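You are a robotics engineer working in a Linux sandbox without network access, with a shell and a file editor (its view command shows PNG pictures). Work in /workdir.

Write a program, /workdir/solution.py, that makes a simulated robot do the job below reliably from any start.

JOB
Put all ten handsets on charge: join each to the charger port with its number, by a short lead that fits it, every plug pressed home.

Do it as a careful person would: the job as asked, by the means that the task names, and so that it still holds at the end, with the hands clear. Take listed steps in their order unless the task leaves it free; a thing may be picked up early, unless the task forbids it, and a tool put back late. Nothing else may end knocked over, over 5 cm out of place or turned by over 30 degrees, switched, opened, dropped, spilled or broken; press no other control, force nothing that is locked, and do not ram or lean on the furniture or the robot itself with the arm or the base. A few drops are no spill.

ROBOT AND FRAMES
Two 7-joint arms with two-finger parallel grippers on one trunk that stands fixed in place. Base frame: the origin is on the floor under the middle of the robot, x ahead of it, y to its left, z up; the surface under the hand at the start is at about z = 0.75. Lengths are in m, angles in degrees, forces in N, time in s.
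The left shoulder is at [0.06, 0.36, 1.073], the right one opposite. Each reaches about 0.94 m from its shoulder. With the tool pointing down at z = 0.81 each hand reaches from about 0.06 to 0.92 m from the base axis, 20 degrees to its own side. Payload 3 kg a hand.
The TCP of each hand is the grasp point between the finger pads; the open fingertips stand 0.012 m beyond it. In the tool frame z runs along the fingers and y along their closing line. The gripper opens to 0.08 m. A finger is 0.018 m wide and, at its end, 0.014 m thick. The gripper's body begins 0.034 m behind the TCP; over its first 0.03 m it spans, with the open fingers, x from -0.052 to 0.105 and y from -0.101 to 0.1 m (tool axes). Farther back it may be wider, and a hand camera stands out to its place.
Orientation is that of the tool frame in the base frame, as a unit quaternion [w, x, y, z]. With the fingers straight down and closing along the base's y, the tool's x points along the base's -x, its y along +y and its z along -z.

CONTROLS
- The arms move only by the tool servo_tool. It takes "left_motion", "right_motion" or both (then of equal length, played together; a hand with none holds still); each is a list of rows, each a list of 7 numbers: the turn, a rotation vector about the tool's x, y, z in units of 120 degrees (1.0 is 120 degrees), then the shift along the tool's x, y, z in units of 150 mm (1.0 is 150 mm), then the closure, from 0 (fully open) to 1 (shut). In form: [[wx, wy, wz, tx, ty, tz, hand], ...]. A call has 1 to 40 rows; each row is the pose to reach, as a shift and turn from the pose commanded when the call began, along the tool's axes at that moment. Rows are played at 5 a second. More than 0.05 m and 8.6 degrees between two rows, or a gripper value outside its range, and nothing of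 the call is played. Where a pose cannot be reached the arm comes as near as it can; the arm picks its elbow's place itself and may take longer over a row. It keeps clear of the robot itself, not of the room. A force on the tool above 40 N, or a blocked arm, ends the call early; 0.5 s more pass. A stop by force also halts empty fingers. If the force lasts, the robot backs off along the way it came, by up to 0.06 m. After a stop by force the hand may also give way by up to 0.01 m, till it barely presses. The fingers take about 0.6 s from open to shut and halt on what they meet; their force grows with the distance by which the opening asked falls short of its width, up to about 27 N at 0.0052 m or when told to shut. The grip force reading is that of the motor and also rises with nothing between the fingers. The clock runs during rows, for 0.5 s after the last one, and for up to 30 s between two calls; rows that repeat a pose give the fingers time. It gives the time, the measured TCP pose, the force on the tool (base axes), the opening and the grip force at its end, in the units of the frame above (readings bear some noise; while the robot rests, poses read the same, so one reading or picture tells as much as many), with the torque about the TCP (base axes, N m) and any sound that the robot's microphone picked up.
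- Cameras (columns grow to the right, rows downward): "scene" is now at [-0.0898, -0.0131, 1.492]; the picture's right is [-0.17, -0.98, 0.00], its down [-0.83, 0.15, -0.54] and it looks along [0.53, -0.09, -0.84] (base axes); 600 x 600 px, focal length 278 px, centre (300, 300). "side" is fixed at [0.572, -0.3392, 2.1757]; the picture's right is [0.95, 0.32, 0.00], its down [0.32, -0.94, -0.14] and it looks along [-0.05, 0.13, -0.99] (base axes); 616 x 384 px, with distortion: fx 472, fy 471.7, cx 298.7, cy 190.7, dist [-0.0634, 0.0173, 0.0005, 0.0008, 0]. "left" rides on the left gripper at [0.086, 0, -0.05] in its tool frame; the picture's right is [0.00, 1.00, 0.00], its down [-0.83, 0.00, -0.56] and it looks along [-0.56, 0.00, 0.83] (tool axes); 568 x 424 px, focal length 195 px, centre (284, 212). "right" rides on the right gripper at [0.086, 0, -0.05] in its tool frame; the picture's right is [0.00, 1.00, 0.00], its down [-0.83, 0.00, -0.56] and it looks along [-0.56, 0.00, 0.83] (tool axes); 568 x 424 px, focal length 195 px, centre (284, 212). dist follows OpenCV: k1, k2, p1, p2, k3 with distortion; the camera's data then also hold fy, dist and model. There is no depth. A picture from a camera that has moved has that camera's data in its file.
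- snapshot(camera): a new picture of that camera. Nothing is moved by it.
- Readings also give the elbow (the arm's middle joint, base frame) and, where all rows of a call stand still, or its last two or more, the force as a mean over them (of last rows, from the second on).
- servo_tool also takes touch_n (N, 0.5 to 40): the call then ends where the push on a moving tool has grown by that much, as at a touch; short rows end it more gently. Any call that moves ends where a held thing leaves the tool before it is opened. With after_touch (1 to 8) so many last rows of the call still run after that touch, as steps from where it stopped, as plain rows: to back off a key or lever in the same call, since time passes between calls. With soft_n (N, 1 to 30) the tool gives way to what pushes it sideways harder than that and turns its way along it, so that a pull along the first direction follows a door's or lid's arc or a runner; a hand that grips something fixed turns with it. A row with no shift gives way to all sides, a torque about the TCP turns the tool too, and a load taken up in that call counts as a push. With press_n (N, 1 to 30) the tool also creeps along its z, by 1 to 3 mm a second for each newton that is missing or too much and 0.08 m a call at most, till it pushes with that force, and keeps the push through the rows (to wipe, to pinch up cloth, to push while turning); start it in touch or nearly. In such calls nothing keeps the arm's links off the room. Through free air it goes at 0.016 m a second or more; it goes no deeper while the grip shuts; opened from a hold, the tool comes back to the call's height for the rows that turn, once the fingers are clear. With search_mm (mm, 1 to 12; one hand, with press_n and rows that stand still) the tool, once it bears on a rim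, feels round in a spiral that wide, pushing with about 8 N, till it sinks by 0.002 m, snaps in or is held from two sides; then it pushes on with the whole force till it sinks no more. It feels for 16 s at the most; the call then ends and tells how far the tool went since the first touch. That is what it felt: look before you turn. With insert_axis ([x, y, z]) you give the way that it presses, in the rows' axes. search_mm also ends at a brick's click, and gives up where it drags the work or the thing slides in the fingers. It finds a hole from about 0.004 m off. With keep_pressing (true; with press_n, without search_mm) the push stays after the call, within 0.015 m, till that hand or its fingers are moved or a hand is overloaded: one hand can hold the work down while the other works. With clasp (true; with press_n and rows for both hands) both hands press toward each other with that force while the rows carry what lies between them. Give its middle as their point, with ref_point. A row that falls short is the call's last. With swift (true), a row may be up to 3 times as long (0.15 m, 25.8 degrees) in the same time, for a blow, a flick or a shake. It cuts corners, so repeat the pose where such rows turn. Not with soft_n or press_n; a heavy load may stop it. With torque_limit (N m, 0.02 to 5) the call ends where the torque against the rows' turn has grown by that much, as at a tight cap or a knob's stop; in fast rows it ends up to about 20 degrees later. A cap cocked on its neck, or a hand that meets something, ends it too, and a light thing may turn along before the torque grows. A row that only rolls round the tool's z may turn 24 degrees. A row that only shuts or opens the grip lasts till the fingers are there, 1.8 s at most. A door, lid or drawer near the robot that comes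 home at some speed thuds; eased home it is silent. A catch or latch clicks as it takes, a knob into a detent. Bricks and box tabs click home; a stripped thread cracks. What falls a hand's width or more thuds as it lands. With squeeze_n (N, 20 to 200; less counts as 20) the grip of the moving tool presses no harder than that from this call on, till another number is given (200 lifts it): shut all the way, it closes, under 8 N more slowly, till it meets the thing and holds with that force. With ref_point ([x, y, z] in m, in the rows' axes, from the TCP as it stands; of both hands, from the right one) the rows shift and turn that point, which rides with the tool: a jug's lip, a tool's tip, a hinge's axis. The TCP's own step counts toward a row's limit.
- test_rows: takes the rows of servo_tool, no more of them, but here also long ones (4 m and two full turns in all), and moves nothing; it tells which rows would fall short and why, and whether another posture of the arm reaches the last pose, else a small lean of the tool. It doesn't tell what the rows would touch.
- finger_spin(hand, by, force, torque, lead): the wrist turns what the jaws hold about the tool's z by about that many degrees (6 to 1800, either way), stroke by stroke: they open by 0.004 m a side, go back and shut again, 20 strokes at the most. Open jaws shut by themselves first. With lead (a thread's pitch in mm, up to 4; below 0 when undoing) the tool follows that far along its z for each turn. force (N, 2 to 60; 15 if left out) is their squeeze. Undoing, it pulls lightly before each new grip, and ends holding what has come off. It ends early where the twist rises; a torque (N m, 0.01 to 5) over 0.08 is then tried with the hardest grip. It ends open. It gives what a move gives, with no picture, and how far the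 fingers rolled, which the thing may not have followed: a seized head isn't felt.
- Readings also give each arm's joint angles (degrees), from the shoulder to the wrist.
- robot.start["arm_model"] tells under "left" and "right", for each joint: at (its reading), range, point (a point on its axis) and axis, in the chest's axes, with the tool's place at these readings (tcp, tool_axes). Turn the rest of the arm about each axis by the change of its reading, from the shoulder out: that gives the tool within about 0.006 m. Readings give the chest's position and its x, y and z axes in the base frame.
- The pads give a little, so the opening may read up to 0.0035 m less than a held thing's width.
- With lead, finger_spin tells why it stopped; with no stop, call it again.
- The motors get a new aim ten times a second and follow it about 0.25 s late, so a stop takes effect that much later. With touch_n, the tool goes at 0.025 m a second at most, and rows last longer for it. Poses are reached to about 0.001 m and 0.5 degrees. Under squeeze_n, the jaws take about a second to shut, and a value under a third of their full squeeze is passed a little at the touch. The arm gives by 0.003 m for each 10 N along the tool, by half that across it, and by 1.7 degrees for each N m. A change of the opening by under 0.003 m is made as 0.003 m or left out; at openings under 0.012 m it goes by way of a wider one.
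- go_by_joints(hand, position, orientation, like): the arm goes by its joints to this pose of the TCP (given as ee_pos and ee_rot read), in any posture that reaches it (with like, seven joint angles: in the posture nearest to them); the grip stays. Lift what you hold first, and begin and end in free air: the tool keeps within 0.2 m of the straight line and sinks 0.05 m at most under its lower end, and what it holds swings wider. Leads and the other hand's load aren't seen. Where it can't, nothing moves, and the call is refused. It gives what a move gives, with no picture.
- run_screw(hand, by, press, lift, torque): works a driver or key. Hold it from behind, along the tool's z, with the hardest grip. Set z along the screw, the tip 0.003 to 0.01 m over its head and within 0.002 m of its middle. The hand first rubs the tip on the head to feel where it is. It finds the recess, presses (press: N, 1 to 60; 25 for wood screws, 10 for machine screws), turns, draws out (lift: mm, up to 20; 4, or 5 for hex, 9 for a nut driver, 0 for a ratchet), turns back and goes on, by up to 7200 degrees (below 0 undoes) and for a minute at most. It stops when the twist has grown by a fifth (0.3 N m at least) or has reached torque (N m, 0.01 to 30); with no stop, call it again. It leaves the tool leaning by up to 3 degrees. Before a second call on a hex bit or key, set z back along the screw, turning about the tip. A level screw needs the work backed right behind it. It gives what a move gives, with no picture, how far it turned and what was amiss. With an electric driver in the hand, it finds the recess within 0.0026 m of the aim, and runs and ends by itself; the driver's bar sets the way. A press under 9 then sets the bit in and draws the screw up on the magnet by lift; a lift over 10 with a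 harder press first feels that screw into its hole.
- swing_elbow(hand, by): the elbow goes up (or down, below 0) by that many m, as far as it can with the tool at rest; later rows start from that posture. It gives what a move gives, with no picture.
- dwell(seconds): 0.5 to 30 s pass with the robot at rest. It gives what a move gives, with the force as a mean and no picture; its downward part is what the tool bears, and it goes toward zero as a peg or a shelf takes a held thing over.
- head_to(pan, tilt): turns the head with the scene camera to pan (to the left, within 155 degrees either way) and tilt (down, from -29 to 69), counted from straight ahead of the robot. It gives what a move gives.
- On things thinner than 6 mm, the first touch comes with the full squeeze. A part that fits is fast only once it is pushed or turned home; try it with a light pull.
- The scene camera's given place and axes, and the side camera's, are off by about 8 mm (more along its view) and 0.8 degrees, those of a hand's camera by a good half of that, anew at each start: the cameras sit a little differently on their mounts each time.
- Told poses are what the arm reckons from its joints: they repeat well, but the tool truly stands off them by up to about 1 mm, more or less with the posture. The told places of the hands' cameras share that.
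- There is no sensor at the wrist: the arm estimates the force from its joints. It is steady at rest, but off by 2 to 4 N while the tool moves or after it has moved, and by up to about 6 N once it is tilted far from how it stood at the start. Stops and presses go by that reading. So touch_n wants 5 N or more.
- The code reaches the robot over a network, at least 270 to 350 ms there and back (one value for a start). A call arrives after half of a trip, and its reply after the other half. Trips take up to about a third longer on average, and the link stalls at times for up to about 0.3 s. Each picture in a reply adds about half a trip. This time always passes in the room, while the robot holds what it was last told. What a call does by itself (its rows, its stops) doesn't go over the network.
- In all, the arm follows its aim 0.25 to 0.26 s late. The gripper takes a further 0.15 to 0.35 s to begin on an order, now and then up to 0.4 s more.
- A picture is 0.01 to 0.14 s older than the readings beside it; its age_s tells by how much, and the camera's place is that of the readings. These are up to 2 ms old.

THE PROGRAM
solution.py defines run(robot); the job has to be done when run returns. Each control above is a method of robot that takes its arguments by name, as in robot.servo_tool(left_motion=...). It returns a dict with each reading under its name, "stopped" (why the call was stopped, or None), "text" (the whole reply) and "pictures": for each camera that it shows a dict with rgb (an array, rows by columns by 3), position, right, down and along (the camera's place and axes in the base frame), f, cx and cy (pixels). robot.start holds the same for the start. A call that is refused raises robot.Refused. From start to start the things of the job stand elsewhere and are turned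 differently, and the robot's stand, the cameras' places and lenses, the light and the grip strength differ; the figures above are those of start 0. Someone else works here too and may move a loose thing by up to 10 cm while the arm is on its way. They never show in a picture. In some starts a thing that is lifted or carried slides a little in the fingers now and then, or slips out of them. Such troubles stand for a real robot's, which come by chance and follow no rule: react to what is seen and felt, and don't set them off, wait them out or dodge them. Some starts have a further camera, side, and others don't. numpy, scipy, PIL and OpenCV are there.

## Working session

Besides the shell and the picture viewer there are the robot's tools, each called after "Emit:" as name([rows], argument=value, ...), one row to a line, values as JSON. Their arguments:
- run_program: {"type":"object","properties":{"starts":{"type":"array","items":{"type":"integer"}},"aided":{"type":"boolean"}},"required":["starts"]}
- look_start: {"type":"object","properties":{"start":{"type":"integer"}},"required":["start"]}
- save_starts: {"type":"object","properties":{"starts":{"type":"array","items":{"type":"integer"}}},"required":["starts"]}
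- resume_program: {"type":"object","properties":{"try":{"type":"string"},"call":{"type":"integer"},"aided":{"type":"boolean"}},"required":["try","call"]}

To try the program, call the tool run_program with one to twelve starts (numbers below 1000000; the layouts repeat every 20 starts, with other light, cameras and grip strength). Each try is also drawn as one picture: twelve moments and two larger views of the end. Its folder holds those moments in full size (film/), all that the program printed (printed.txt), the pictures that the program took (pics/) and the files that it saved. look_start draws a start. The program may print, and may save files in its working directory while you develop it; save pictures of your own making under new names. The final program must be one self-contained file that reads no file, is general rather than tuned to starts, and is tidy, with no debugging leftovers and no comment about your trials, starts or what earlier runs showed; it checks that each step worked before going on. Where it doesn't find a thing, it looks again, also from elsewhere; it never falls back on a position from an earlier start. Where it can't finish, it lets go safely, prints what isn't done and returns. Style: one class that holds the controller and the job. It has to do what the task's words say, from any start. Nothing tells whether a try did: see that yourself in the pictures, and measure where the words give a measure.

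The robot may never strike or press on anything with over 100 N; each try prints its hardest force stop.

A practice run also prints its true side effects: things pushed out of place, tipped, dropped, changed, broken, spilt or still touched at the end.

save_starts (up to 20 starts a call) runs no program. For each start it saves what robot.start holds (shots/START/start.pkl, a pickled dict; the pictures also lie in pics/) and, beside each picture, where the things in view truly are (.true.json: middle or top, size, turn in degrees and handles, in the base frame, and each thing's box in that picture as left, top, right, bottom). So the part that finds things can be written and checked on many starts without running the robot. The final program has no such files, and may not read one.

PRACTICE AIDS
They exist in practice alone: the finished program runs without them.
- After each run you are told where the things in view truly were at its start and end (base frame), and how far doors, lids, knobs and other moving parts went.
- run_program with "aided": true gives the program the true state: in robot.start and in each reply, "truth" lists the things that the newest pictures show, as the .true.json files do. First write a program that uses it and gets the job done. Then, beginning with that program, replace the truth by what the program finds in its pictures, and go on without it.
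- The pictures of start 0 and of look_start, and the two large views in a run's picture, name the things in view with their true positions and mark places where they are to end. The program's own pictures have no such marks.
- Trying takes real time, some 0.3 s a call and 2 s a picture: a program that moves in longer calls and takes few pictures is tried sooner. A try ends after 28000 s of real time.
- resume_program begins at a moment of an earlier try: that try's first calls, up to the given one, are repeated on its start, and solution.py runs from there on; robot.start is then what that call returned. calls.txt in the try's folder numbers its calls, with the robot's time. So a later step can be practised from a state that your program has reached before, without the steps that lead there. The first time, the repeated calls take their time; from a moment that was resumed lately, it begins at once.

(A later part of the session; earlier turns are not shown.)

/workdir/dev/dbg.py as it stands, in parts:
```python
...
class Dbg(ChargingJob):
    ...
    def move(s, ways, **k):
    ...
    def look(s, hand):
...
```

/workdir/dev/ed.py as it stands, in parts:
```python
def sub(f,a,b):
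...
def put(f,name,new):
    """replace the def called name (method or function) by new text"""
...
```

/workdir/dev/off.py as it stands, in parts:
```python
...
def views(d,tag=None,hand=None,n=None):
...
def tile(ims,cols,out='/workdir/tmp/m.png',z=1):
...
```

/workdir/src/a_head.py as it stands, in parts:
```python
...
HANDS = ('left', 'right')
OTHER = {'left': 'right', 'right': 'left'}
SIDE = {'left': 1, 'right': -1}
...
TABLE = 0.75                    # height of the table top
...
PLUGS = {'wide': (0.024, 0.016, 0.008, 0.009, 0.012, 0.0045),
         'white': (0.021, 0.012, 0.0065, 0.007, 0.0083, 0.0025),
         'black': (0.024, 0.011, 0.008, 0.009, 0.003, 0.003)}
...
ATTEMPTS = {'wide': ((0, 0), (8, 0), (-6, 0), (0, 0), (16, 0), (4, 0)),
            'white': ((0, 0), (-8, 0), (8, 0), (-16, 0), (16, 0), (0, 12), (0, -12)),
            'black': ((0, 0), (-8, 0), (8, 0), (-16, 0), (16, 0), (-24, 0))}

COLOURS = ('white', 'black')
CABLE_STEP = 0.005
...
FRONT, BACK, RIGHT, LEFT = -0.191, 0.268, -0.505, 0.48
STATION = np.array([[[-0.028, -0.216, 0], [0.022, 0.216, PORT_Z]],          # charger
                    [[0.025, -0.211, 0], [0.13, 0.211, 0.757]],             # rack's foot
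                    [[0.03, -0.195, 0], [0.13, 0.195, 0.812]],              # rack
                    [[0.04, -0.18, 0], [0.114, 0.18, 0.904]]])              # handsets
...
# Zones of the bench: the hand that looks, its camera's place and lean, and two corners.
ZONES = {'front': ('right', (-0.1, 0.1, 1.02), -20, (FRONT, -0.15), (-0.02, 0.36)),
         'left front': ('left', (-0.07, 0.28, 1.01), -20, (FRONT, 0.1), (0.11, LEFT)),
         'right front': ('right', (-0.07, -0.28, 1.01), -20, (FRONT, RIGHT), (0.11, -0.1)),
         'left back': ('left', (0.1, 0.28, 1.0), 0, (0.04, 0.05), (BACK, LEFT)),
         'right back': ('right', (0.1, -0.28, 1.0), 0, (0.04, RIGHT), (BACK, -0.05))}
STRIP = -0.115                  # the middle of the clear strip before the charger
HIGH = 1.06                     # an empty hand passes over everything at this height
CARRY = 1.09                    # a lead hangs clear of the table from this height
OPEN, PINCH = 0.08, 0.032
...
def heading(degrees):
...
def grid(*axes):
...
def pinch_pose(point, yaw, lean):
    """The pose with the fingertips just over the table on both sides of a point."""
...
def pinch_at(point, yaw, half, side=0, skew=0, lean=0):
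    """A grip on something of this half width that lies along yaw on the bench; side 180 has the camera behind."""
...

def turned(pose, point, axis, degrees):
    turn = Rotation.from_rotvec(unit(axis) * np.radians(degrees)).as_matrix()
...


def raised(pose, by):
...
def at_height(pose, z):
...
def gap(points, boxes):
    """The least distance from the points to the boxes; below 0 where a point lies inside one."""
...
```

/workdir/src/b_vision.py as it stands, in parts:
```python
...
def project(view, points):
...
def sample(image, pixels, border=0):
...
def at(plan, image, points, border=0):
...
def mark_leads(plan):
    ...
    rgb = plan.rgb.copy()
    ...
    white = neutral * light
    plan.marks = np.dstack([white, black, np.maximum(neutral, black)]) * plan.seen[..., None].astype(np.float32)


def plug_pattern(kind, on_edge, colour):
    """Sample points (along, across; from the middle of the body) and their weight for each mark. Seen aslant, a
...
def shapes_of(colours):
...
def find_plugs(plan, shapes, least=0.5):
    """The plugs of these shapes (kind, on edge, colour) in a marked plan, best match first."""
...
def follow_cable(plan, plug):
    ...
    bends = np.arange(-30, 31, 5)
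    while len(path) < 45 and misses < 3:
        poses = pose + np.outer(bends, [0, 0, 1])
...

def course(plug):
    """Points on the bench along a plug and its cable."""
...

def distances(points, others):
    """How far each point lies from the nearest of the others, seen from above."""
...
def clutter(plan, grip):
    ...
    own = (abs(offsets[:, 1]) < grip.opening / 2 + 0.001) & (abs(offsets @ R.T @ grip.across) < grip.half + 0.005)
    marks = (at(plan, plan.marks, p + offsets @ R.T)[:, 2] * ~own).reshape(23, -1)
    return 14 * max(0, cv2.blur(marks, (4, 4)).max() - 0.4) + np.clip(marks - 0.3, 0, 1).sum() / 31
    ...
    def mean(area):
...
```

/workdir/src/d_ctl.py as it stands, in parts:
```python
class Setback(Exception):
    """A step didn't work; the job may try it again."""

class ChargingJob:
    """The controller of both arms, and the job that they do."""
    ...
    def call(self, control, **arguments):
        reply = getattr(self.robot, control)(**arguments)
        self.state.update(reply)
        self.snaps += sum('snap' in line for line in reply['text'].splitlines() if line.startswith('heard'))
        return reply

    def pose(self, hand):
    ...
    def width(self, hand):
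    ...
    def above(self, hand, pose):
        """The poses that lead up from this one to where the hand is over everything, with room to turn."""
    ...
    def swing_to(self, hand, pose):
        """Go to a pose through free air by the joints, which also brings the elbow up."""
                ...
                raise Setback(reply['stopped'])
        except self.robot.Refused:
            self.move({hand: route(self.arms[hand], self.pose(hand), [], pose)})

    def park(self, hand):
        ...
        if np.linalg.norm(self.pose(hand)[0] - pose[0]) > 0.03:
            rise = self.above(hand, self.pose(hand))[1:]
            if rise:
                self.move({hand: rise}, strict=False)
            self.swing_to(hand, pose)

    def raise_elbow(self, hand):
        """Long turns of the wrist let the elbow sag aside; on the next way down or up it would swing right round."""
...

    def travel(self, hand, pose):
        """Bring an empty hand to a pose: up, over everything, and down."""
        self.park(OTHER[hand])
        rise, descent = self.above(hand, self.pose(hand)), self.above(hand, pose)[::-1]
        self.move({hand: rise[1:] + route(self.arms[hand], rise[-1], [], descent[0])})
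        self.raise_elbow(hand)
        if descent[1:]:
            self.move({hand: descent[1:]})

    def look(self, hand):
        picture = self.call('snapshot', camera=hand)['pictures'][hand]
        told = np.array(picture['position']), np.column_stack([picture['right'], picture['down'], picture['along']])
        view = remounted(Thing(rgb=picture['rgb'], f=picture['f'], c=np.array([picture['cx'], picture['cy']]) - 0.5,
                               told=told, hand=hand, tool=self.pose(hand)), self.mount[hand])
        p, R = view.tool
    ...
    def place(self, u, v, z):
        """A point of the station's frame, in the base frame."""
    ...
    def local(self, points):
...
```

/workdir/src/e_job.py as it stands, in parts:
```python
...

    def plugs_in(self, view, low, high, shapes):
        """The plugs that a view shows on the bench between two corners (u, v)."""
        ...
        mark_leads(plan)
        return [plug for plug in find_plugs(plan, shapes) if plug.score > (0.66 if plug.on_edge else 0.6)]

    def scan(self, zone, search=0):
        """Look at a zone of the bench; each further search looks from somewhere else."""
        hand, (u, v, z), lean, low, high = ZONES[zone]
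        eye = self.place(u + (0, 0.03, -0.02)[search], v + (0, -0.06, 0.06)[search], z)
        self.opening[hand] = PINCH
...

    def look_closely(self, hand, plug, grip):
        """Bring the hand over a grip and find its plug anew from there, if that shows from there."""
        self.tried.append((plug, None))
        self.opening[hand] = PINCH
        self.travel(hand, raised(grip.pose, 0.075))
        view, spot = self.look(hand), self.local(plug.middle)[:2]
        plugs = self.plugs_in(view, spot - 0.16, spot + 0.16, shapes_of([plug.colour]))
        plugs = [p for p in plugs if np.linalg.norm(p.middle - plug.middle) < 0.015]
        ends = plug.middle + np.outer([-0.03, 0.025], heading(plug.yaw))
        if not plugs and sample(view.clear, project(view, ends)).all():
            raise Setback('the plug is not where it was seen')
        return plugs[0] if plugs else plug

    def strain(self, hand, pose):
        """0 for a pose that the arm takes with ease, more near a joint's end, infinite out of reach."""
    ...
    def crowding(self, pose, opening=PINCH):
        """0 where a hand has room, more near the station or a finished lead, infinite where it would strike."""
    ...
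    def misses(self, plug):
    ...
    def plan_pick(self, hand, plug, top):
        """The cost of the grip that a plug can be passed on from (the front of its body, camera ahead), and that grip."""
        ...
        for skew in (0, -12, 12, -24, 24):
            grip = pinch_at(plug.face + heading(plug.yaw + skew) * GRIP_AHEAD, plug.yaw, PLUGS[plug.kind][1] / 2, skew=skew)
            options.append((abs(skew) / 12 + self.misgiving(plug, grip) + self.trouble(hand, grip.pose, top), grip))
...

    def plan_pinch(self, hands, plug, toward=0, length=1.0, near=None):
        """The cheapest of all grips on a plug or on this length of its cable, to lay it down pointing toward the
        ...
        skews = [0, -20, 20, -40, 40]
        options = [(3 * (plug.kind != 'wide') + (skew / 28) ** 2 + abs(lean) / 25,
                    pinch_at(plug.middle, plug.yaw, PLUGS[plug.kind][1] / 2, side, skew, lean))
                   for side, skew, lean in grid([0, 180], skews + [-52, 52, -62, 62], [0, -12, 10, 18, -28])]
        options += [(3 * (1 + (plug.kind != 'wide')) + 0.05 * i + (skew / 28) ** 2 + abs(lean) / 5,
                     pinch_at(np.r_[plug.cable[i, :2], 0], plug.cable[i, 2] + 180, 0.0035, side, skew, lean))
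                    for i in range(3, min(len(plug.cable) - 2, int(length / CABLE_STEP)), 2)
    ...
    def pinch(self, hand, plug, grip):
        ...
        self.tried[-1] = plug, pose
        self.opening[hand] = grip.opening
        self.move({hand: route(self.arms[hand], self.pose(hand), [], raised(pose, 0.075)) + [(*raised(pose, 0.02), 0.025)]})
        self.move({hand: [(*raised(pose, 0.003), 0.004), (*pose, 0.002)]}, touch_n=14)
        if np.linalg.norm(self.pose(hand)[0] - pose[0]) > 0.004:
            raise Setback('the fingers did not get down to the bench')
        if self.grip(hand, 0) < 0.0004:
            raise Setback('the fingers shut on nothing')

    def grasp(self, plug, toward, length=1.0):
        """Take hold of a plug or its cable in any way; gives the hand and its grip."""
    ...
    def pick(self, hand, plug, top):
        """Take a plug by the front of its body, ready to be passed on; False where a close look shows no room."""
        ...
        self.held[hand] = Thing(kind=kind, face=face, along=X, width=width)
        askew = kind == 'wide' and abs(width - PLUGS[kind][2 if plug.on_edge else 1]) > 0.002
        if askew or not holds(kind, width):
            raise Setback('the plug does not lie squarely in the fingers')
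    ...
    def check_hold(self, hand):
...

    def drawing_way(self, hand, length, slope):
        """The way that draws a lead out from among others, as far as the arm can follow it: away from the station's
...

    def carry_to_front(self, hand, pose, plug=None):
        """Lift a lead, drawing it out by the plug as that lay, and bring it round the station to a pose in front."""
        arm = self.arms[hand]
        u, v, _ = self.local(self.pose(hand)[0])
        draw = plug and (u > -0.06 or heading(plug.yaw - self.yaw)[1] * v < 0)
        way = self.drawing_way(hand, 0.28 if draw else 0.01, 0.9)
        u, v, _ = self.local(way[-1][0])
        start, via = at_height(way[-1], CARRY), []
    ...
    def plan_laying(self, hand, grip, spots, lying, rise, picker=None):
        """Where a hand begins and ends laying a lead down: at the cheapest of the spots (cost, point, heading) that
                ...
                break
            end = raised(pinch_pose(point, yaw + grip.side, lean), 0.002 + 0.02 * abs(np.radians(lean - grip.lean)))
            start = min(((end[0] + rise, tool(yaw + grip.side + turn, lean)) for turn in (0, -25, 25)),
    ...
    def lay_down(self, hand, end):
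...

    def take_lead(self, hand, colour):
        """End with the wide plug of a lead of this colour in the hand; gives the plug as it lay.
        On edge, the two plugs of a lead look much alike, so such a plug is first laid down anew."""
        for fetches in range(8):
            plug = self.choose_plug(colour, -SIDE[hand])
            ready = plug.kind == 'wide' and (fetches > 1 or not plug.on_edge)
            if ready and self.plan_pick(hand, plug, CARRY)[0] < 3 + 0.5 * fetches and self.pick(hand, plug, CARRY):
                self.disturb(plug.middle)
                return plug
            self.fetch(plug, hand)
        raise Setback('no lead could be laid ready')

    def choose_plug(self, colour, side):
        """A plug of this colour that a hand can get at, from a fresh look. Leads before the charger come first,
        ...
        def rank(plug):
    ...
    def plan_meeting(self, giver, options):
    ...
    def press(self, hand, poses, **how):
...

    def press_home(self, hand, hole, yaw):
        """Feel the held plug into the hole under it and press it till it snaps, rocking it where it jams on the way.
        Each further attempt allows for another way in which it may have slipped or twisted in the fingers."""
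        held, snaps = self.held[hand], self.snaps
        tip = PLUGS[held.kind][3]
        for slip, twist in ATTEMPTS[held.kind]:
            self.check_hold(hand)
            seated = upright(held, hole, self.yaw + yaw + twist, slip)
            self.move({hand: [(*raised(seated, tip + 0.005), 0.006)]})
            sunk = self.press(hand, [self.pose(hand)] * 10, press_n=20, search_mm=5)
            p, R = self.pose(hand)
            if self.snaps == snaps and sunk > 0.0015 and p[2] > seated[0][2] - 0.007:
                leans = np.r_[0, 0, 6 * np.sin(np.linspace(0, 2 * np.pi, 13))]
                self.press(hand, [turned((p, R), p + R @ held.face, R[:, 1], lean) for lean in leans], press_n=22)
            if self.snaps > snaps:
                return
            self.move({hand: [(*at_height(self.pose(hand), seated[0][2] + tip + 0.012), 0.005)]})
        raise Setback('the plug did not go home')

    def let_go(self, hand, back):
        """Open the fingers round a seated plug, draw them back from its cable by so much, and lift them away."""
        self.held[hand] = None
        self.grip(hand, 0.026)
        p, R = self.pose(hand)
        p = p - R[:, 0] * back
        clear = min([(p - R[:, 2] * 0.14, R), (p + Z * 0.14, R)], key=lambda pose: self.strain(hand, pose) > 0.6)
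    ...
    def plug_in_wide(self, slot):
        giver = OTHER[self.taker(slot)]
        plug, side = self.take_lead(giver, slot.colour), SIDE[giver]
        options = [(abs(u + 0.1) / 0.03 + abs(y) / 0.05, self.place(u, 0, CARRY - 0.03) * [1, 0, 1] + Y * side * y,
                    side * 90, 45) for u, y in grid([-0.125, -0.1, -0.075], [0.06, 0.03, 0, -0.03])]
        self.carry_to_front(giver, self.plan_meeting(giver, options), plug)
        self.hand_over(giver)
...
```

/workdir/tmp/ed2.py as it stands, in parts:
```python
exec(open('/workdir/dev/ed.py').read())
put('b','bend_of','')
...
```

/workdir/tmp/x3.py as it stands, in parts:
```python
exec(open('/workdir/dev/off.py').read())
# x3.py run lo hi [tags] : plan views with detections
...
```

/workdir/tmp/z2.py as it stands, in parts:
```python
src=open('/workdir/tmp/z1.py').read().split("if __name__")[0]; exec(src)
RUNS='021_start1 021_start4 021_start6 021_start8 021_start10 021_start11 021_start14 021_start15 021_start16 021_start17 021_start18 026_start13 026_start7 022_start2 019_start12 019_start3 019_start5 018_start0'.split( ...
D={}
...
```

View /workdir/tmp/m.png

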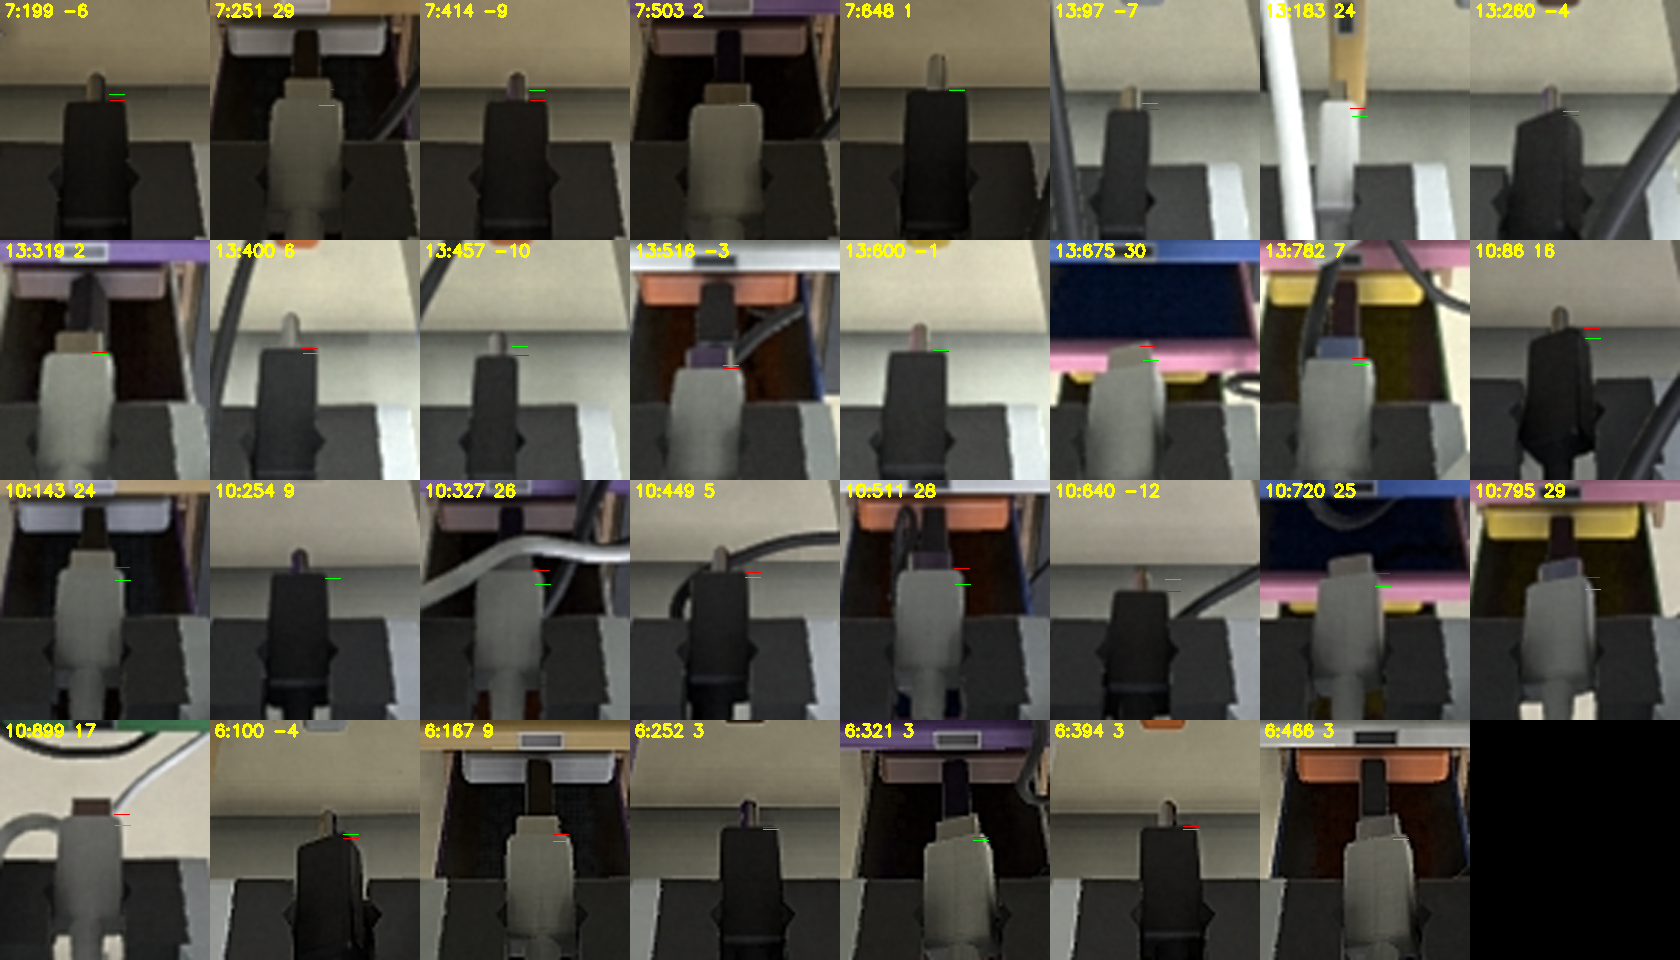

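```bash
cd /workdir; grep -E '^#(314|329|344|521) ' runs/026_start7/log.txt | cut -c1-120; python3 - <<'E'
exec(open('/workdir/dev/off.py').read())
ims=[]
for v in views('026_start7','look_closely'):
    if v.n in range(300,345) or v.n in range(425,445) or v.n in range(512,612):
        im=v.rgb[90:330,164:404].copy(); cv2.putText(im,str(v.n),(4,16),0,0.55,(255,255,0),2); ims.append(im)
tile(ims,6,z=1.3)
E
python3 tmp/x3.py 026_start7 300 606; cp tmp/m.png tmp/m2.png;python3 - <<'E'
exec(open('/workdir/dev/off.py').read())
ims=[]
for v in views('026_start7','look_closely'):
    if v.n in range(300,345) or v.n in range(425,445) or v.n in range(512,612):
        im=v.rgb[90:330,164:404].copy(); cv2.putText(im,str(v.n),(4,16),0,0.55,(255,255,0),2); ims.append(im)
tile(ims,6,z=1.3)
E
```

```text
#314 t=750.6 r=1109 servo right=1 | p=[0.3056, 0.0203, 0.7629] w=0.0073 F=[0.1, 0.6, 0.1] q=[44, 25, 10, 143, -19, 13, 2
#329 t=780.1 r=1151 servo right=1 | p=[0.3049, 0.0285, 0.7631] w=0.0073 F=[1.5, 1.5, -1.4] q=[44, 25, 10, 142, -19, 14, 
#344 t=810.3 r=1194 servo right=1 | p=[0.3023, 0.0325, 0.7629] w=0.0073 F=[1.9, 0.7, -0.5] q=[44, 25, 11, 142, -19, 14, 
#521 t=1248.8 r=1970 servo right=1 | p=[0.3596, 0.0236, 0.7633] w=0.0073 F=[3.2, 0.1, -1.0] q=[40, 27, 10, 137, -16, 17,
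```

View /workdir/tmp/m.png

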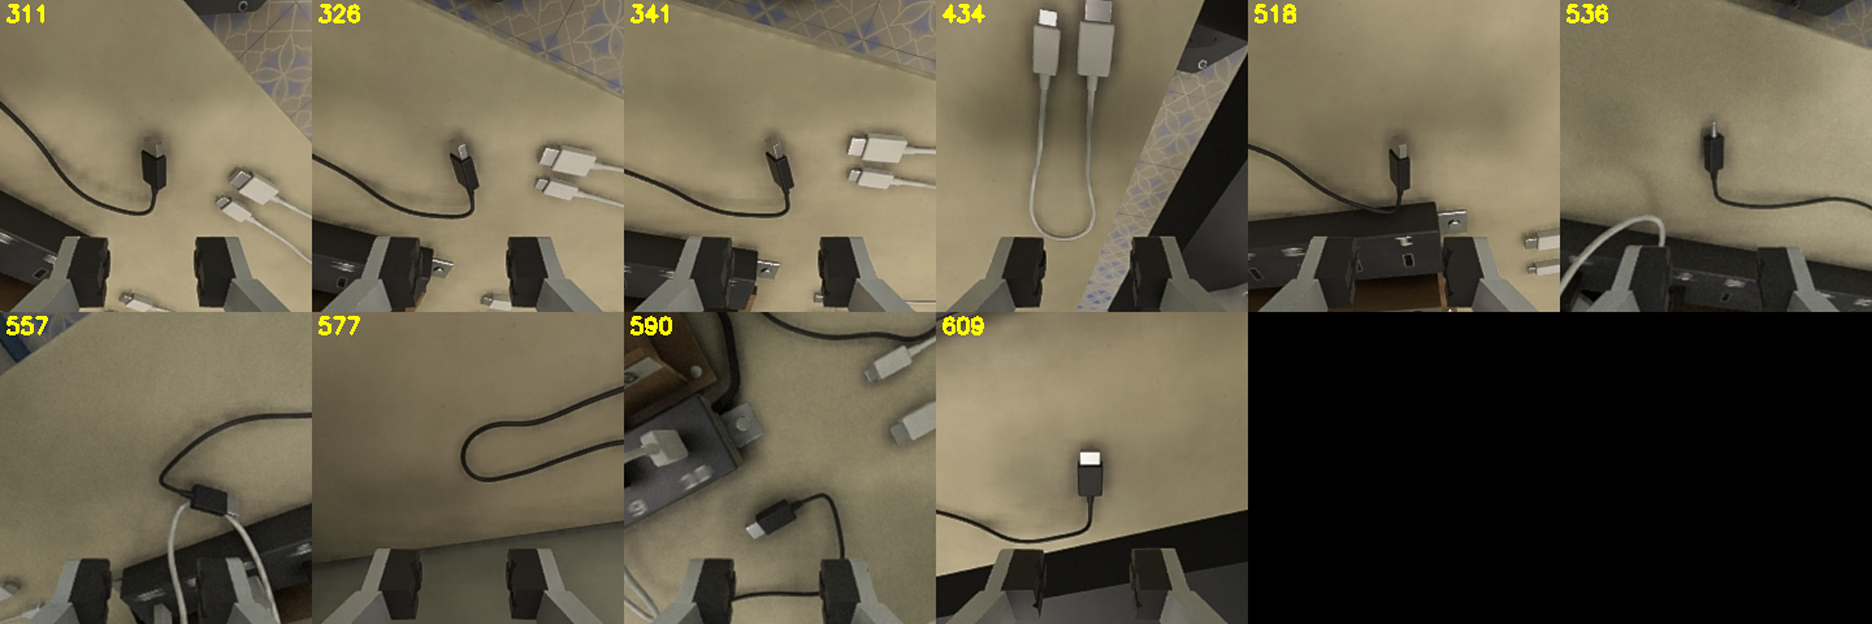

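View /workdir/tmp/m2.png

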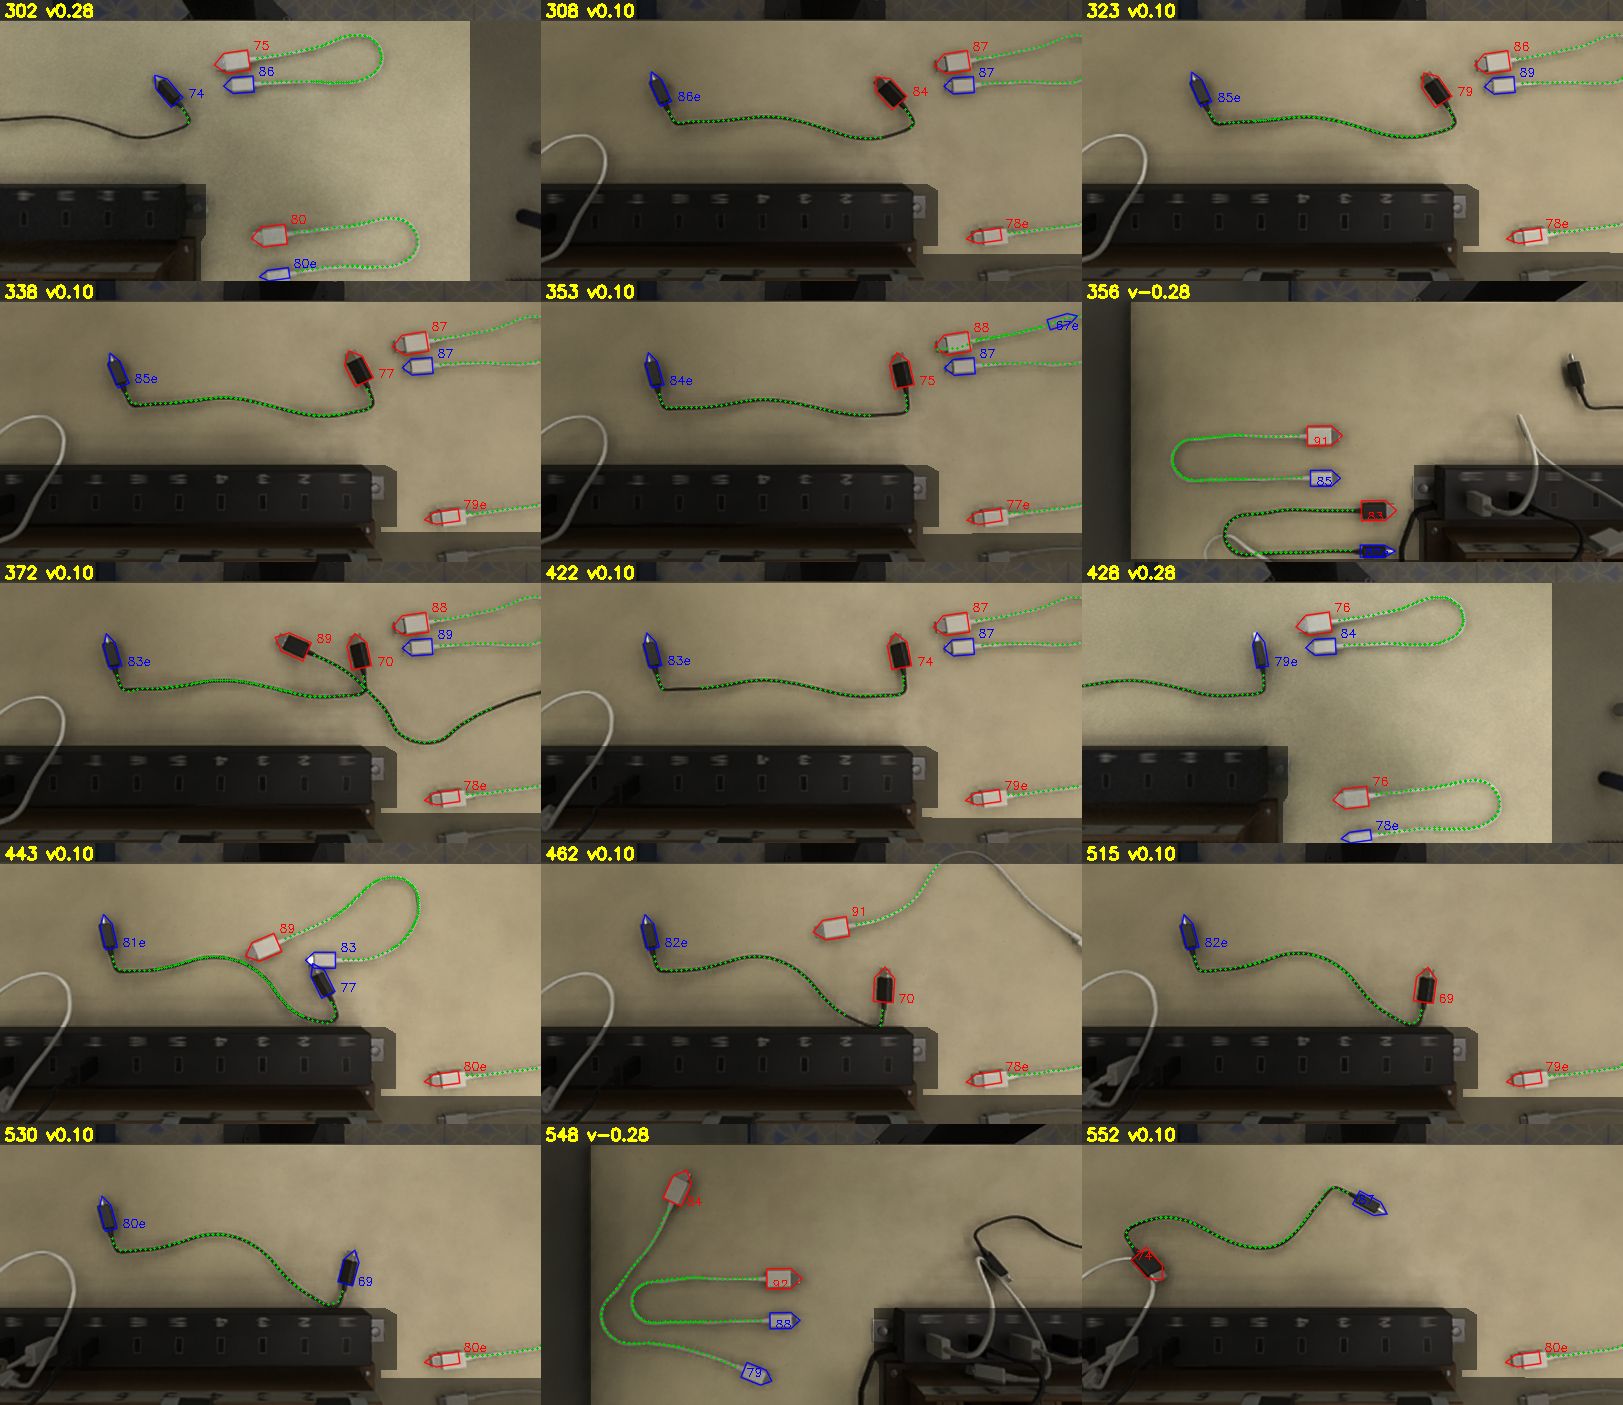

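```bash
cd /workdir; cp -r src tmp/src_c7; cat dev/ed.py; python3 - <<'E'
exec(open('/workdir/dev/ed.py').read())
sub('a',"""ZONES = {'front': ('right', (-0.1, 0.1, 1.02), -20, (FRONT, -0.15), (-0.02, 0.36)),
         'left front': ('left', (-0.07, 0.28, 1.01), -20, (FRONT, 0.1), (0.11, LEFT)),
         'right front': ('right', (-0.07, -0.28, 1.01), -20, (FRONT, RIGHT), (0.11, -0.1)),
         'left back': ('left', (0.1, 0.28, 1.0), 0, (0.04, 0.05), (BACK, LEFT)),
         'right back': ('right', (0.1, -0.28, 1.0), 0, (0.04, RIGHT), (BACK, -0.05))}
""","""ZONES = {'left back': ('left', (0.075, 0.29, 1.0), 0, (0.02, 0.05), (BACK, LEFT)),
         'left front': ('left', (-0.06, 0.29, 1.01), -20, (FRONT, 0.1), (0.09, LEFT)),
         'right back': ('right', (0.075, -0.29, 1.0), 0, (0.02, RIGHT), (BACK, -0.05)),
         'right front': ('right', (-0.06, -0.29, 1.01), -20, (FRONT, RIGHT), (0.09, -0.1)),
         'front': ('right', (-0.1, 0.1, 1.02), -20, (FRONT, -0.15), (-0.02, 0.36))}
# Where there is room to take a plug however it points: on both sides of the station, and before it.
ROOMY = np.array([[[0.03, -0.37, 0], [0.1, -0.29, 1]], [[-0.1, 0.29, 0], [0.1, 0.35, 1]],
                  [[-0.125, -0.06, 0], [-0.1, 0.2, 1]]])
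CORD = -0.228                   # the charger's own cord runs back along this line
""")
sub('a',"""            'black': ((0, 0), (-8, 0), (8, 0), (-16, 0), (16, 0), (-24, 0))}""","""            'black': ((0, 0), (9, 0), (-9, 0), (18, 0), (-18, 0))}
TIP_LEVER = 0.028               # from the pads' middle to the tip of a plug that points along the fingers""")
put('a','pinch_at','''def pinch_at(point, yaw, half, side=0, skew=0, lean=0, lift=0):
    """A grip on something of this half width that lies along yaw on the bench. Side 180 has the camera behind;
    with a lift, the fingertips stay over any cables that lie there."""
    askew = np.radians(abs(skew))
    reach = max(half + 0.0045, 0.0052 / np.cos(askew)) + 0.009 * np.tan(askew)
    return Thing(pose=raised(pinch_pose(point, yaw + side + skew, lean), lift), opening=min(2 * reach, OPEN),
                 side=side, lean=lean, lift=lift, across=heading(yaw + 90), half=half)
''')
sub('a','''def turned(pose''','''def cheapest(options, surcharge):
    """The cost and the rest of that option (cost, ...) which costs least with its surcharge. That is slow to work
    out, so it is asked for only where it can matter."""
    best = np.inf, None
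    for cost, *rest in sorted(options, key=lambda option: option[0]):
        if cost >= best[0]:
            break
        best = min(best, (cost + surcharge(*rest), rest), key=lambda option: option[0])
    return best


def turned(pose''')

sub('b',"""    plan.marks = np.dstack([white, black, np.maximum(neutral, black)]) * plan.seen[..., None].astype(np.float32)
""","""    plan.marks = np.dstack([white, black, np.maximum(neutral, black)]) * plan.seen[..., None].astype(np.float32)
    plan.anything = plan.marks[..., 2].copy()
    plan.thick = cv2.morphologyEx(plan.anything, cv2.MORPH_OPEN, cv2.getStructuringElement(cv2.MORPH_ELLIPSE, (7, 7)))
""")
sub('b',"while len(path) < 45 and","while len(path) < 56 and")
sub('b','''def distances(points''','''def covered(plug):
    """The points at which a cable of the other colour passes over a plug's lead."""
    points, own = course(plug)[1:], COLOURS.index(plug.colour)
    points = np.vstack([points[:-1] + np.diff(points, axis=0) * share for share in np.arange(0, 1, 0.2)] + [points])
    marks = at(plug.plan, plug.plan.marks, points)
    return points[marks[:, 1 - own] - marks[:, own] > 0.5]


def contact(plug, other):
    """Over what length two plugs' cables run together: much for the ends of one lead, a little where leads cross."""
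    return CABLE_STEP * (distances(course(plug), course(other)) < 0.005).sum()


def distances(points''')
sub('b',"marks = (at(plan, plan.marks, p + offsets @ R.T)[:, 2] * ~own).reshape(23, -1)","marks = (at(plan, plan.thick if grip.lift else plan.anything, p + offsets @ R.T) * ~own).reshape(23, -1)")

sub('d','''class ChargingJob:''','''class Refusal(Setback):
    """The robot refused a call, and nothing has moved."""


class ChargingJob:''')
sub('d',"""        reply = getattr(self.robot, control)(**arguments)
""","""        try:
            reply = getattr(self.robot, control)(**arguments)
        except self.robot.Refused as refusal:
            raise Refusal(refusal) from refusal
""")
sub('d',"        except self.robot.Refused:\n            self.move","        except Refusal:\n            self.move")
put('d','travel','''    def travel(self, hand, pose):
        """Bring an empty hand to a pose: up, over everything, and down. A long way goes by the joints, unless
        their arc would meet the back wall."""
        self.park(OTHER[hand])
        rise, descent = self.above(hand, self.pose(hand)), self.above(hand, pose)[::-1]
        across = route(self.arms[hand], rise[-1], [], descent[0])
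        ends = self.local(np.array([rise[-1][0], descent[0][0]]))
        swings = len(across) > 8 and (ends[:, 0].min() < 0.03 or np.ptp(ends[:, 1]) < 0.2)
        self.move({hand: rise[1:] + ([] if swings else across)})
        if swings:
            self.swing_to(hand, descent[0])
        self.raise_elbow(hand)
        self.move({hand: descent[1:]})
''')
sub('d',"""            rise = self.above(hand, self.pose(hand))[1:]
            if rise:
                self.move({hand: rise}, strict=False)
""","""            self.move({hand: self.above(hand, self.pose(hand))[1:]}, strict=False)
""")

sub('e',"""        return [plug for plug in find_plugs(plan, shapes) if plug.score > (0.66 if plug.on_edge else 0.6)]
""","""        plugs = [plug for plug in find_plugs(plan, shapes) if plug.score > least + 0.09 * plug.on_edge]
        for plug in plugs:
            points = covered(plug)
            u, v, _ = self.local(points).T
            plug.covered = points[(u < 0.01) | (abs(v - CORD) > 0.008)]
        return plugs
""")
sub('e',"def plugs_in(self, view, low, high, shapes):","def plugs_in(self, view, low, high, shapes, least=0.6):")
sub('e',"eye = self.place(u + (0, 0.03, -0.02)[search], v + (0, -0.06, 0.06)[search], z)","eye = self.place(u + (0, 0.02, -0.02)[search], v + (0, -0.06, 0.06)[search], z)")
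put('e','disturb','''    def others(self, plug):
        """The known plugs of other leads than this one's."""
        return [other for plugs in self.loose.values() for other in plugs
                if other.colour != plug.colour or contact(plug, other) < 0.05]

    def disturb(self, points):
        """Note that leads near these points may have been moved."""
        spots = self.local(points)[:, :2]
        self.changed |= {zone for zone, (*_, low, high) in ZONES.items()
                         if ((spots > np.array(low) - 0.02) & (spots < np.array(high) + 0.02)).all(1).any()}

    def forget(self, plug):
        """Note that a plug's lead is taken from where it lay."""
        others = {id(other) for other in self.others(plug)}
        self.loose = {zone: [p for p in plugs if id(p) in others and np.linalg.norm(p.middle - plug.middle) > 0.01]
                      for zone, plugs in self.loose.items()}
        self.disturb(course(plug))
''')
put('e','look_closely','''    def look_closely(self, hand, plug, grip):
        """Bring the hand over a grip and find its plug anew from there, if that shows from there."""
        self.tried.append((plug, grip.pose))
        self.opening[hand] = PINCH
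        self.travel(hand, raised(grip.pose, 0.075))
        self.tried[-1] = plug, None
        view, spot = self.look(hand), self.local(plug.middle)[:2]
        plugs = self.plugs_in(view, spot - 0.16, spot + 0.16, shapes_of([plug.colour]), 0.5)
        plugs = [p for p in plugs if np.linalg.norm(p.middle - plug.middle) < 0.015]
        ends = plug.middle + np.outer([-0.03, 0.025], heading(plug.yaw))
        if not plugs and sample(view.clear, project(view, ends)).all():
            raise Setback('the plug is not where it was seen')
        return plugs[0] if plugs and plugs[0].score > 0.6 else plug
''')
sub('e','''        options = [(3 * (plug.kind != 'wide') + (skew / 28) ** 2 + abs(lean) / 25,
                    pinch_at(plug.middle, plug.yaw, PLUGS[plug.kind][1] / 2, side, skew, lean))
                   for side, skew, lean in grid([0, 180], skews + [-52, 52, -62, 62], [0, -12, 10, 18, -28])]
        options += [(3 * (1 + (plug.kind != 'wide')) + 0.05 * i + (skew / 28) ** 2 + abs(lean) / 5,
''','''        options = [((skew / 28) ** 2 + abs(lean) / 25 + lift / 0.002,
                    pinch_at(plug.middle, plug.yaw, PLUGS[plug.kind][1] / 2, side, skew, lean, lift))
                   for side, skew, lean, lift in grid([0, 180], skews + [-52, 52, -62, 62], [0, -12, 10, 18, -28], [0, 0.003])
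                   if not lift or abs(lean) < 15 and plug.kind != 'white']
        options += [(4 + len(self.tried) + 0.05 * i + (skew / 28) ** 2 + abs(lean) / 5,
''')
sub('e',"def plan_pinch(self, hands, plug, toward=0, length=1.0, near=None):","def plan_pinch(self, hands, plug, toward=0, length=0.22, near=None):")
sub('e',"def grasp(self, plug, toward, length=1.0):","def grasp(self, plug, toward, length=0.22):")
sub('e','''        self.opening[hand] = grip.opening
        self.move({hand: route(self.arms[hand], self.pose(hand), [], raised(pose, 0.075)) + [(*raised(pose, 0.02), 0.025)]})
''','''        self.opening[hand] = grip.opening
        way = route(self.arms[hand], self.pose(hand), [], raised(pose, 0.075))
        if len(way) > 4:        # a long turn down here would sweep through the finished leads
            self.travel(hand, way[-1])
            way = []
        self.move({hand: way + [(*raised(pose, 0.02), 0.025)]})
''')
sub('e',"""        askew = kind == 'wide' and abs(width - PLUGS[kind][2 if plug.on_edge else 1]) > 0.002
""","""        askew = kind == 'wide' and PLUGS[kind][2] + 0.0005 < width < PLUGS[kind][1] - 0.002
""")
put('e','drawing_way','''    def drawing_way(self, hand):
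        """The rising way that draws a lead out from under another, as far as the arm can follow it: beside the
        station outward and forward, before it toward the middle."""
        p, R = self.pose(hand)
        u, v, z = self.local(p)
        lane = np.sign(v) * np.clip(abs(v), 0.31, 0.38)
        beside = u > 0.03 or u > -0.06 and abs(v) > 0.22
        corners = np.array([(u, v), (u, lane), (min(u, -0.04), lane)] if beside else [(u, v), (STRIP, 0.8 * v), (STRIP, -v)])
        gone = np.r_[0, np.cumsum(np.linalg.norm(np.diff(corners, axis=0), axis=1))]
        poses = [(self.place(*(np.interp(s, gone, column) for column in corners.T), z + 0.035 + 0.9 * s), R)
                 for s in np.arange(0.03, 0.28, 0.03)]
        return list(takewhile(lambda pose: self.strain(hand, pose) < 0.8, poses))

    def tangled(self, plug):
        """Whether another lead may lie across this one. Lifted on the spot, it would take that one along."""
        return len(plug.covered) or any(other.colour == plug.colour and contact(plug, other) for other in self.others(plug))
''')
sub('e','''    def carry_to_front(self, hand, pose, plug=None):
        """Lift a lead, drawing it out by the plug as that lay, and bring it round the station to a pose in front."""
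        arm = self.arms[hand]
        u, v, _ = self.local(self.pose(hand)[0])
        draw = plug and (u > -0.06 or heading(plug.yaw - self.yaw)[1] * v < 0)
        way = self.drawing_way(hand, 0.28 if draw else 0.01, 0.9)
''','''    def carry_to_front(self, hand, pose, tangled=False):
        """Lift a lead and bring it round the station to a pose in front."""
        arm = self.arms[hand]
        way = [(*raised(self.pose(hand), 0.035), 0.015), *(self.drawing_way(hand) if tangled else [])]
''')
sub('e',"end = raised(pinch_pose(point, yaw + grip.side, lean), 0.002 + 0.02 * abs(np.radians(lean - grip.lean)))",
 "end = raised(pinch_pose(point, yaw + grip.side, lean), 0.002 + grip.lift + 0.00035 * abs(lean - grip.lean))")
put('e','fetch','''    def plan_drag(self, hand, pose, plug, lying):
        """The shift that draws a lead along the bench to where there is room at its plug, keeping it clear of the
        points lying there, of the station and of the bench's edge."""
        def cost(shift):
            swept = np.vstack([course(plug)[::2] + shift * share for share in (0.4, 0.7, 1, 1)])
            u, v, z = self.local(swept).T
            return (max(0, gap(self.local(plug.middle[None] + shift), ROOMY)) / 0.02 + np.linalg.norm(shift) / 0.15
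                    + (distances(swept, lying) < 0.015).sum() / 5 + 8 * (gap(np.c_[u, v, z], STATION) < 0.004)
                    + max(0, FRONT + 0.03 - u.min(), v.max() - LEFT) / 0.008)

        def trouble(shift):
            poses = [(pose[0] + shift * share, pose[1]) for share in (0.25, 0.5, 0.75, 1)]
            return max(self.crowding(p, 0.016) for p in poses) / 2 + 2 * max(self.strain(hand, p) for p in poses[1::2])

        shifts = grid(np.arange(-0.2, 0.16, 0.025), np.arange(-0.2, 0.21, 0.025), [0])
        _, best = cheapest([(cost(shift), shift) for shift in shifts if 0.045 < np.linalg.norm(shift) < 0.22], trouble)
        if best is None:
            raise Setback('there is no room to draw the lead out')
        return best[0]

    def fetch(self, plug, picker):
        """Bring a lead to the front of the station and lay it along the charger, the wide plug toward the picker's
        side. A lead that can only be had by its cable is just drawn some way along the bench."""
        wide = plug.kind == 'wide'
        toward = SIDE[picker] if wide else -np.sign(self.local(plug.middle)[1])
        hand, grip = self.grasp(plug, toward)
        lying, tangled = np.vstack([np.zeros((0, 3)), *map(course, self.others(plug))]), self.tangled(plug)
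        self.forget(plug)
        if self.width(hand) < 0.0045:
            p, R = raised(self.pose(hand), 0.02)
            shift = self.plan_drag(hand, (p, R), plug, lying)
            self.move({hand: [(p, R, 0.01), (p + shift, R, 0.025), (p + shift - Z * 0.012, R)]}, strict=False)
            self.grip(hand, 0.016)
            point = plug.middle + shift
            self.disturb(course(plug) + shift)
        else:
            spots = [(abs(turn) / 50 + abs(v - toward * (0.05 if wide else 0.15)) / 0.3,
                      self.place(-0.125, v, 0), self.yaw + toward * (95 + turn))
                     for v, turn in grid(np.arange(-0.17, 0.3, 0.025), [0, 20, -25]) if v - toward * 0.3 < LEFT]
            rise = self.place(0.025, -toward * 0.2, CARRY - 0.045 - TABLE) - self.origin
            start, end = self.plan_laying(hand, grip, spots, lying, rise, wide and picker)
            self.carry_to_front(hand, start, tangled)
            self.lay_down(hand, end)
            far_end = end[0] - heading(self.yaw + 90) * toward * 0.25
            point = self.place(STRIP, 0.1, 0) if wide else far_end
            self.disturb(np.array([end[0], far_end]))
        spot = self.local(point)[:2]
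        self.scan(min(ZONES, key=lambda zone: np.linalg.norm(spot - np.mean(ZONES[zone][3:], 0))))
''')
put('e','take_lead','''    def take_lead(self, hand, colour):
        """End with the wide plug of a lead of this colour in the hand; gives whether that lay tangled.
        On edge, the two plugs of a lead look much alike, so such a plug is first laid down anew."""
        for fetches in range(8):
            plug = self.choose_plug(colour)
            ready = plug.kind == 'wide' and (fetches > 1 or not plug.on_edge)
            if ready and self.plan_pick(hand, plug, CARRY)[0] < 3 + 0.5 * fetches and self.pick(hand, plug, CARRY):
                tangled = self.tangled(plug)
                self.forget(plug)
                return tangled
            self.fetch(plug, hand)
        raise Setback('no lead could be laid ready')
''')
put('e','choose_plug','''    def rank(self, plug):
        """Leads are taken from the front to the back: sooner where they lie in the way of the work or on top of a
        black lead, which is wanted early, and later where they lie under another or were tried in vain."""
        u, v, _ = self.local(course(plug)).T
        before, beside = ((u < -0.02) & (abs(v) < 0.17)).any(), u[1] < -0.02 and v[1] > 0
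        on_black = any(other.colour == 'black' and (distances(other.covered, course(plug)) < 0.005).any()
                       for other in self.others(plug))
        unready = plug.kind != 'wide' or plug.on_edge
        small_ones = sum(other.kind != 'wide' for other, _ in self.tried)
        return (u[1] - max(0.7 * before, 0.15 * beside, 0.3 * on_black) + 0.5 * (len(plug.covered) > 0)
                + (0.25 if before else 0.8) * unready + 0.3 * max(0, self.misses(plug) - 1)
                + 0.9 * small_ones * (plug.kind != 'wide'))

    def choose_plug(self, colour):
        """A plug of this colour that a hand can get at, from a fresh look."""
        for search in range(3):
            for _ in range(len(ZONES) + 1):
                seen = [(self.rank(plug), zone, plug) for zone, plugs in self.loose.items() for plug in plugs
                        if plug.colour == colour]
                seen += [(0.3 if zone in self.loose and zone != 'front' else -1, zone, None)
                         for zone in ZONES if zone in self.changed]
                for _, zone, plug in sorted(seen, key=lambda entry: entry[0]):
                    if zone in self.changed:
                        self.scan(zone, search)
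                        break
                    if self.plan_pinch(HANDS, plug)[0] < 15 + 5 * search:
                        return plug
                else:
                    break
            self.loose, self.changed = {}, set(ZONES)
        raise Setback(f'no loose {colour} lead was found')
''')
sub('e',"plug, side = self.take_lead(giver, slot.colour), SIDE[giver]","tangled, side = self.take_lead(giver, slot.colour), SIDE[giver]")
sub('e',"self.carry_to_front(giver, self.plan_meeting(giver, options), plug)","self.carry_to_front(giver, self.plan_meeting(giver, options), tangled)")
put('e','press_home','''    def press_home(self, hand, hole, yaw):
        """Feel the held plug into the hole under it and press it till it snaps. One that jams on the way has slipped
        round between the pads: where the hole was felt tells how far, and it is rocked about that lean.
        Where no hole is felt, the next attempt allows for another slip or twist."""
        held, snaps = self.held[hand], self.snaps
        tip, guesses = PLUGS[held.kind][3], list(ATTEMPTS[held.kind])
        for attempt in range(len(guesses) + 1):
            slip, twist = guesses.pop(0) if guesses else (0, 0)
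            self.check_hold(hand)
            seated = upright(held, hole, self.yaw + yaw + twist, slip)
            self.move({hand: [(*raised(seated, tip + 0.005), 0.006)]})
            sunk = self.press(hand, [self.pose(hand)] * 10, press_n=10 if attempt else 20, search_mm=5)
            p, R = self.pose(hand)
            off = seated[0] - p
            if self.snaps == snaps and sunk > 0.0015 and off[2] < 0.007 and abs(off @ R[:, 1]) < 0.0045:
                felt = np.clip(np.degrees(off @ heading(self.yaw + yaw) / TIP_LEVER), -14, 14)
                leans = np.r_[0, felt / 2, felt + 6 * np.sin(np.linspace(0, 2 * np.pi, 13))]
                self.press(hand, [turned((p, R), hole, R[:, 1], -lean) for lean in leans], press_n=22)
                if abs(felt) > 4 and abs(slip + felt) < 26:
                    guesses.insert(0, (slip + felt, twist))
            if self.snaps > snaps:
                return
            self.move({hand: [(*at_height(self.pose(hand), seated[0][2] + tip + 0.012), 0.005)]})
        raise Setback('the plug did not go home')
''')
E
grep -n "disturb\|\.marks\[" src/e_job.py
```

```text
def sub(f,a,b):
    f='/workdir/src/'+{'a':'a_head','b':'b_vision','c':'c_kin','d':'d_ctl','e':'e_job','z':'z_run'}[f]+'.py'
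    s=open(f).read(); assert s.count(a)==1,(s.count(a),f,a); open(f,'w').write(s.replace(a,b))
def put(f,name,new):
    """replace the def called name (method or function) by new text"""
    import re
    f='/workdir/src/'+{'a':'a_head','b':'b_vision','c':'c_kin','d':'d_ctl','e':'e_job','z':'z_run'}[f]+'.py'
    s=open(f).read(); m=re.search(r'^( *)def %s\('%name,s,re.M); assert m,name
    ind=m.group(1); n=re.search(r'^ {0,%d}\S'%len(ind),s[m.end():].split('\n',1)[1],re.M)
    start=m.start(); base=m.end()+s[m.end():].index('\n')+1
    end=base+n.start() if n else len(s)
    gap=('\n' if ind else '\n\n') if n else ''
    open(f,'w').write(s[:start]+(new.strip('\n')+'\n'+gap if new.strip() else '')+s[end:])
37:    def disturb(self, points):
48:        self.disturb(course(plug))
287:            self.disturb(course(plug) + shift)
298:            self.disturb(np.array([end[0], far_end]))
485:        marked = plug.plan.points[::3, ::3][plug.plan.marks[::3, ::3, 2] > 0.7]
```

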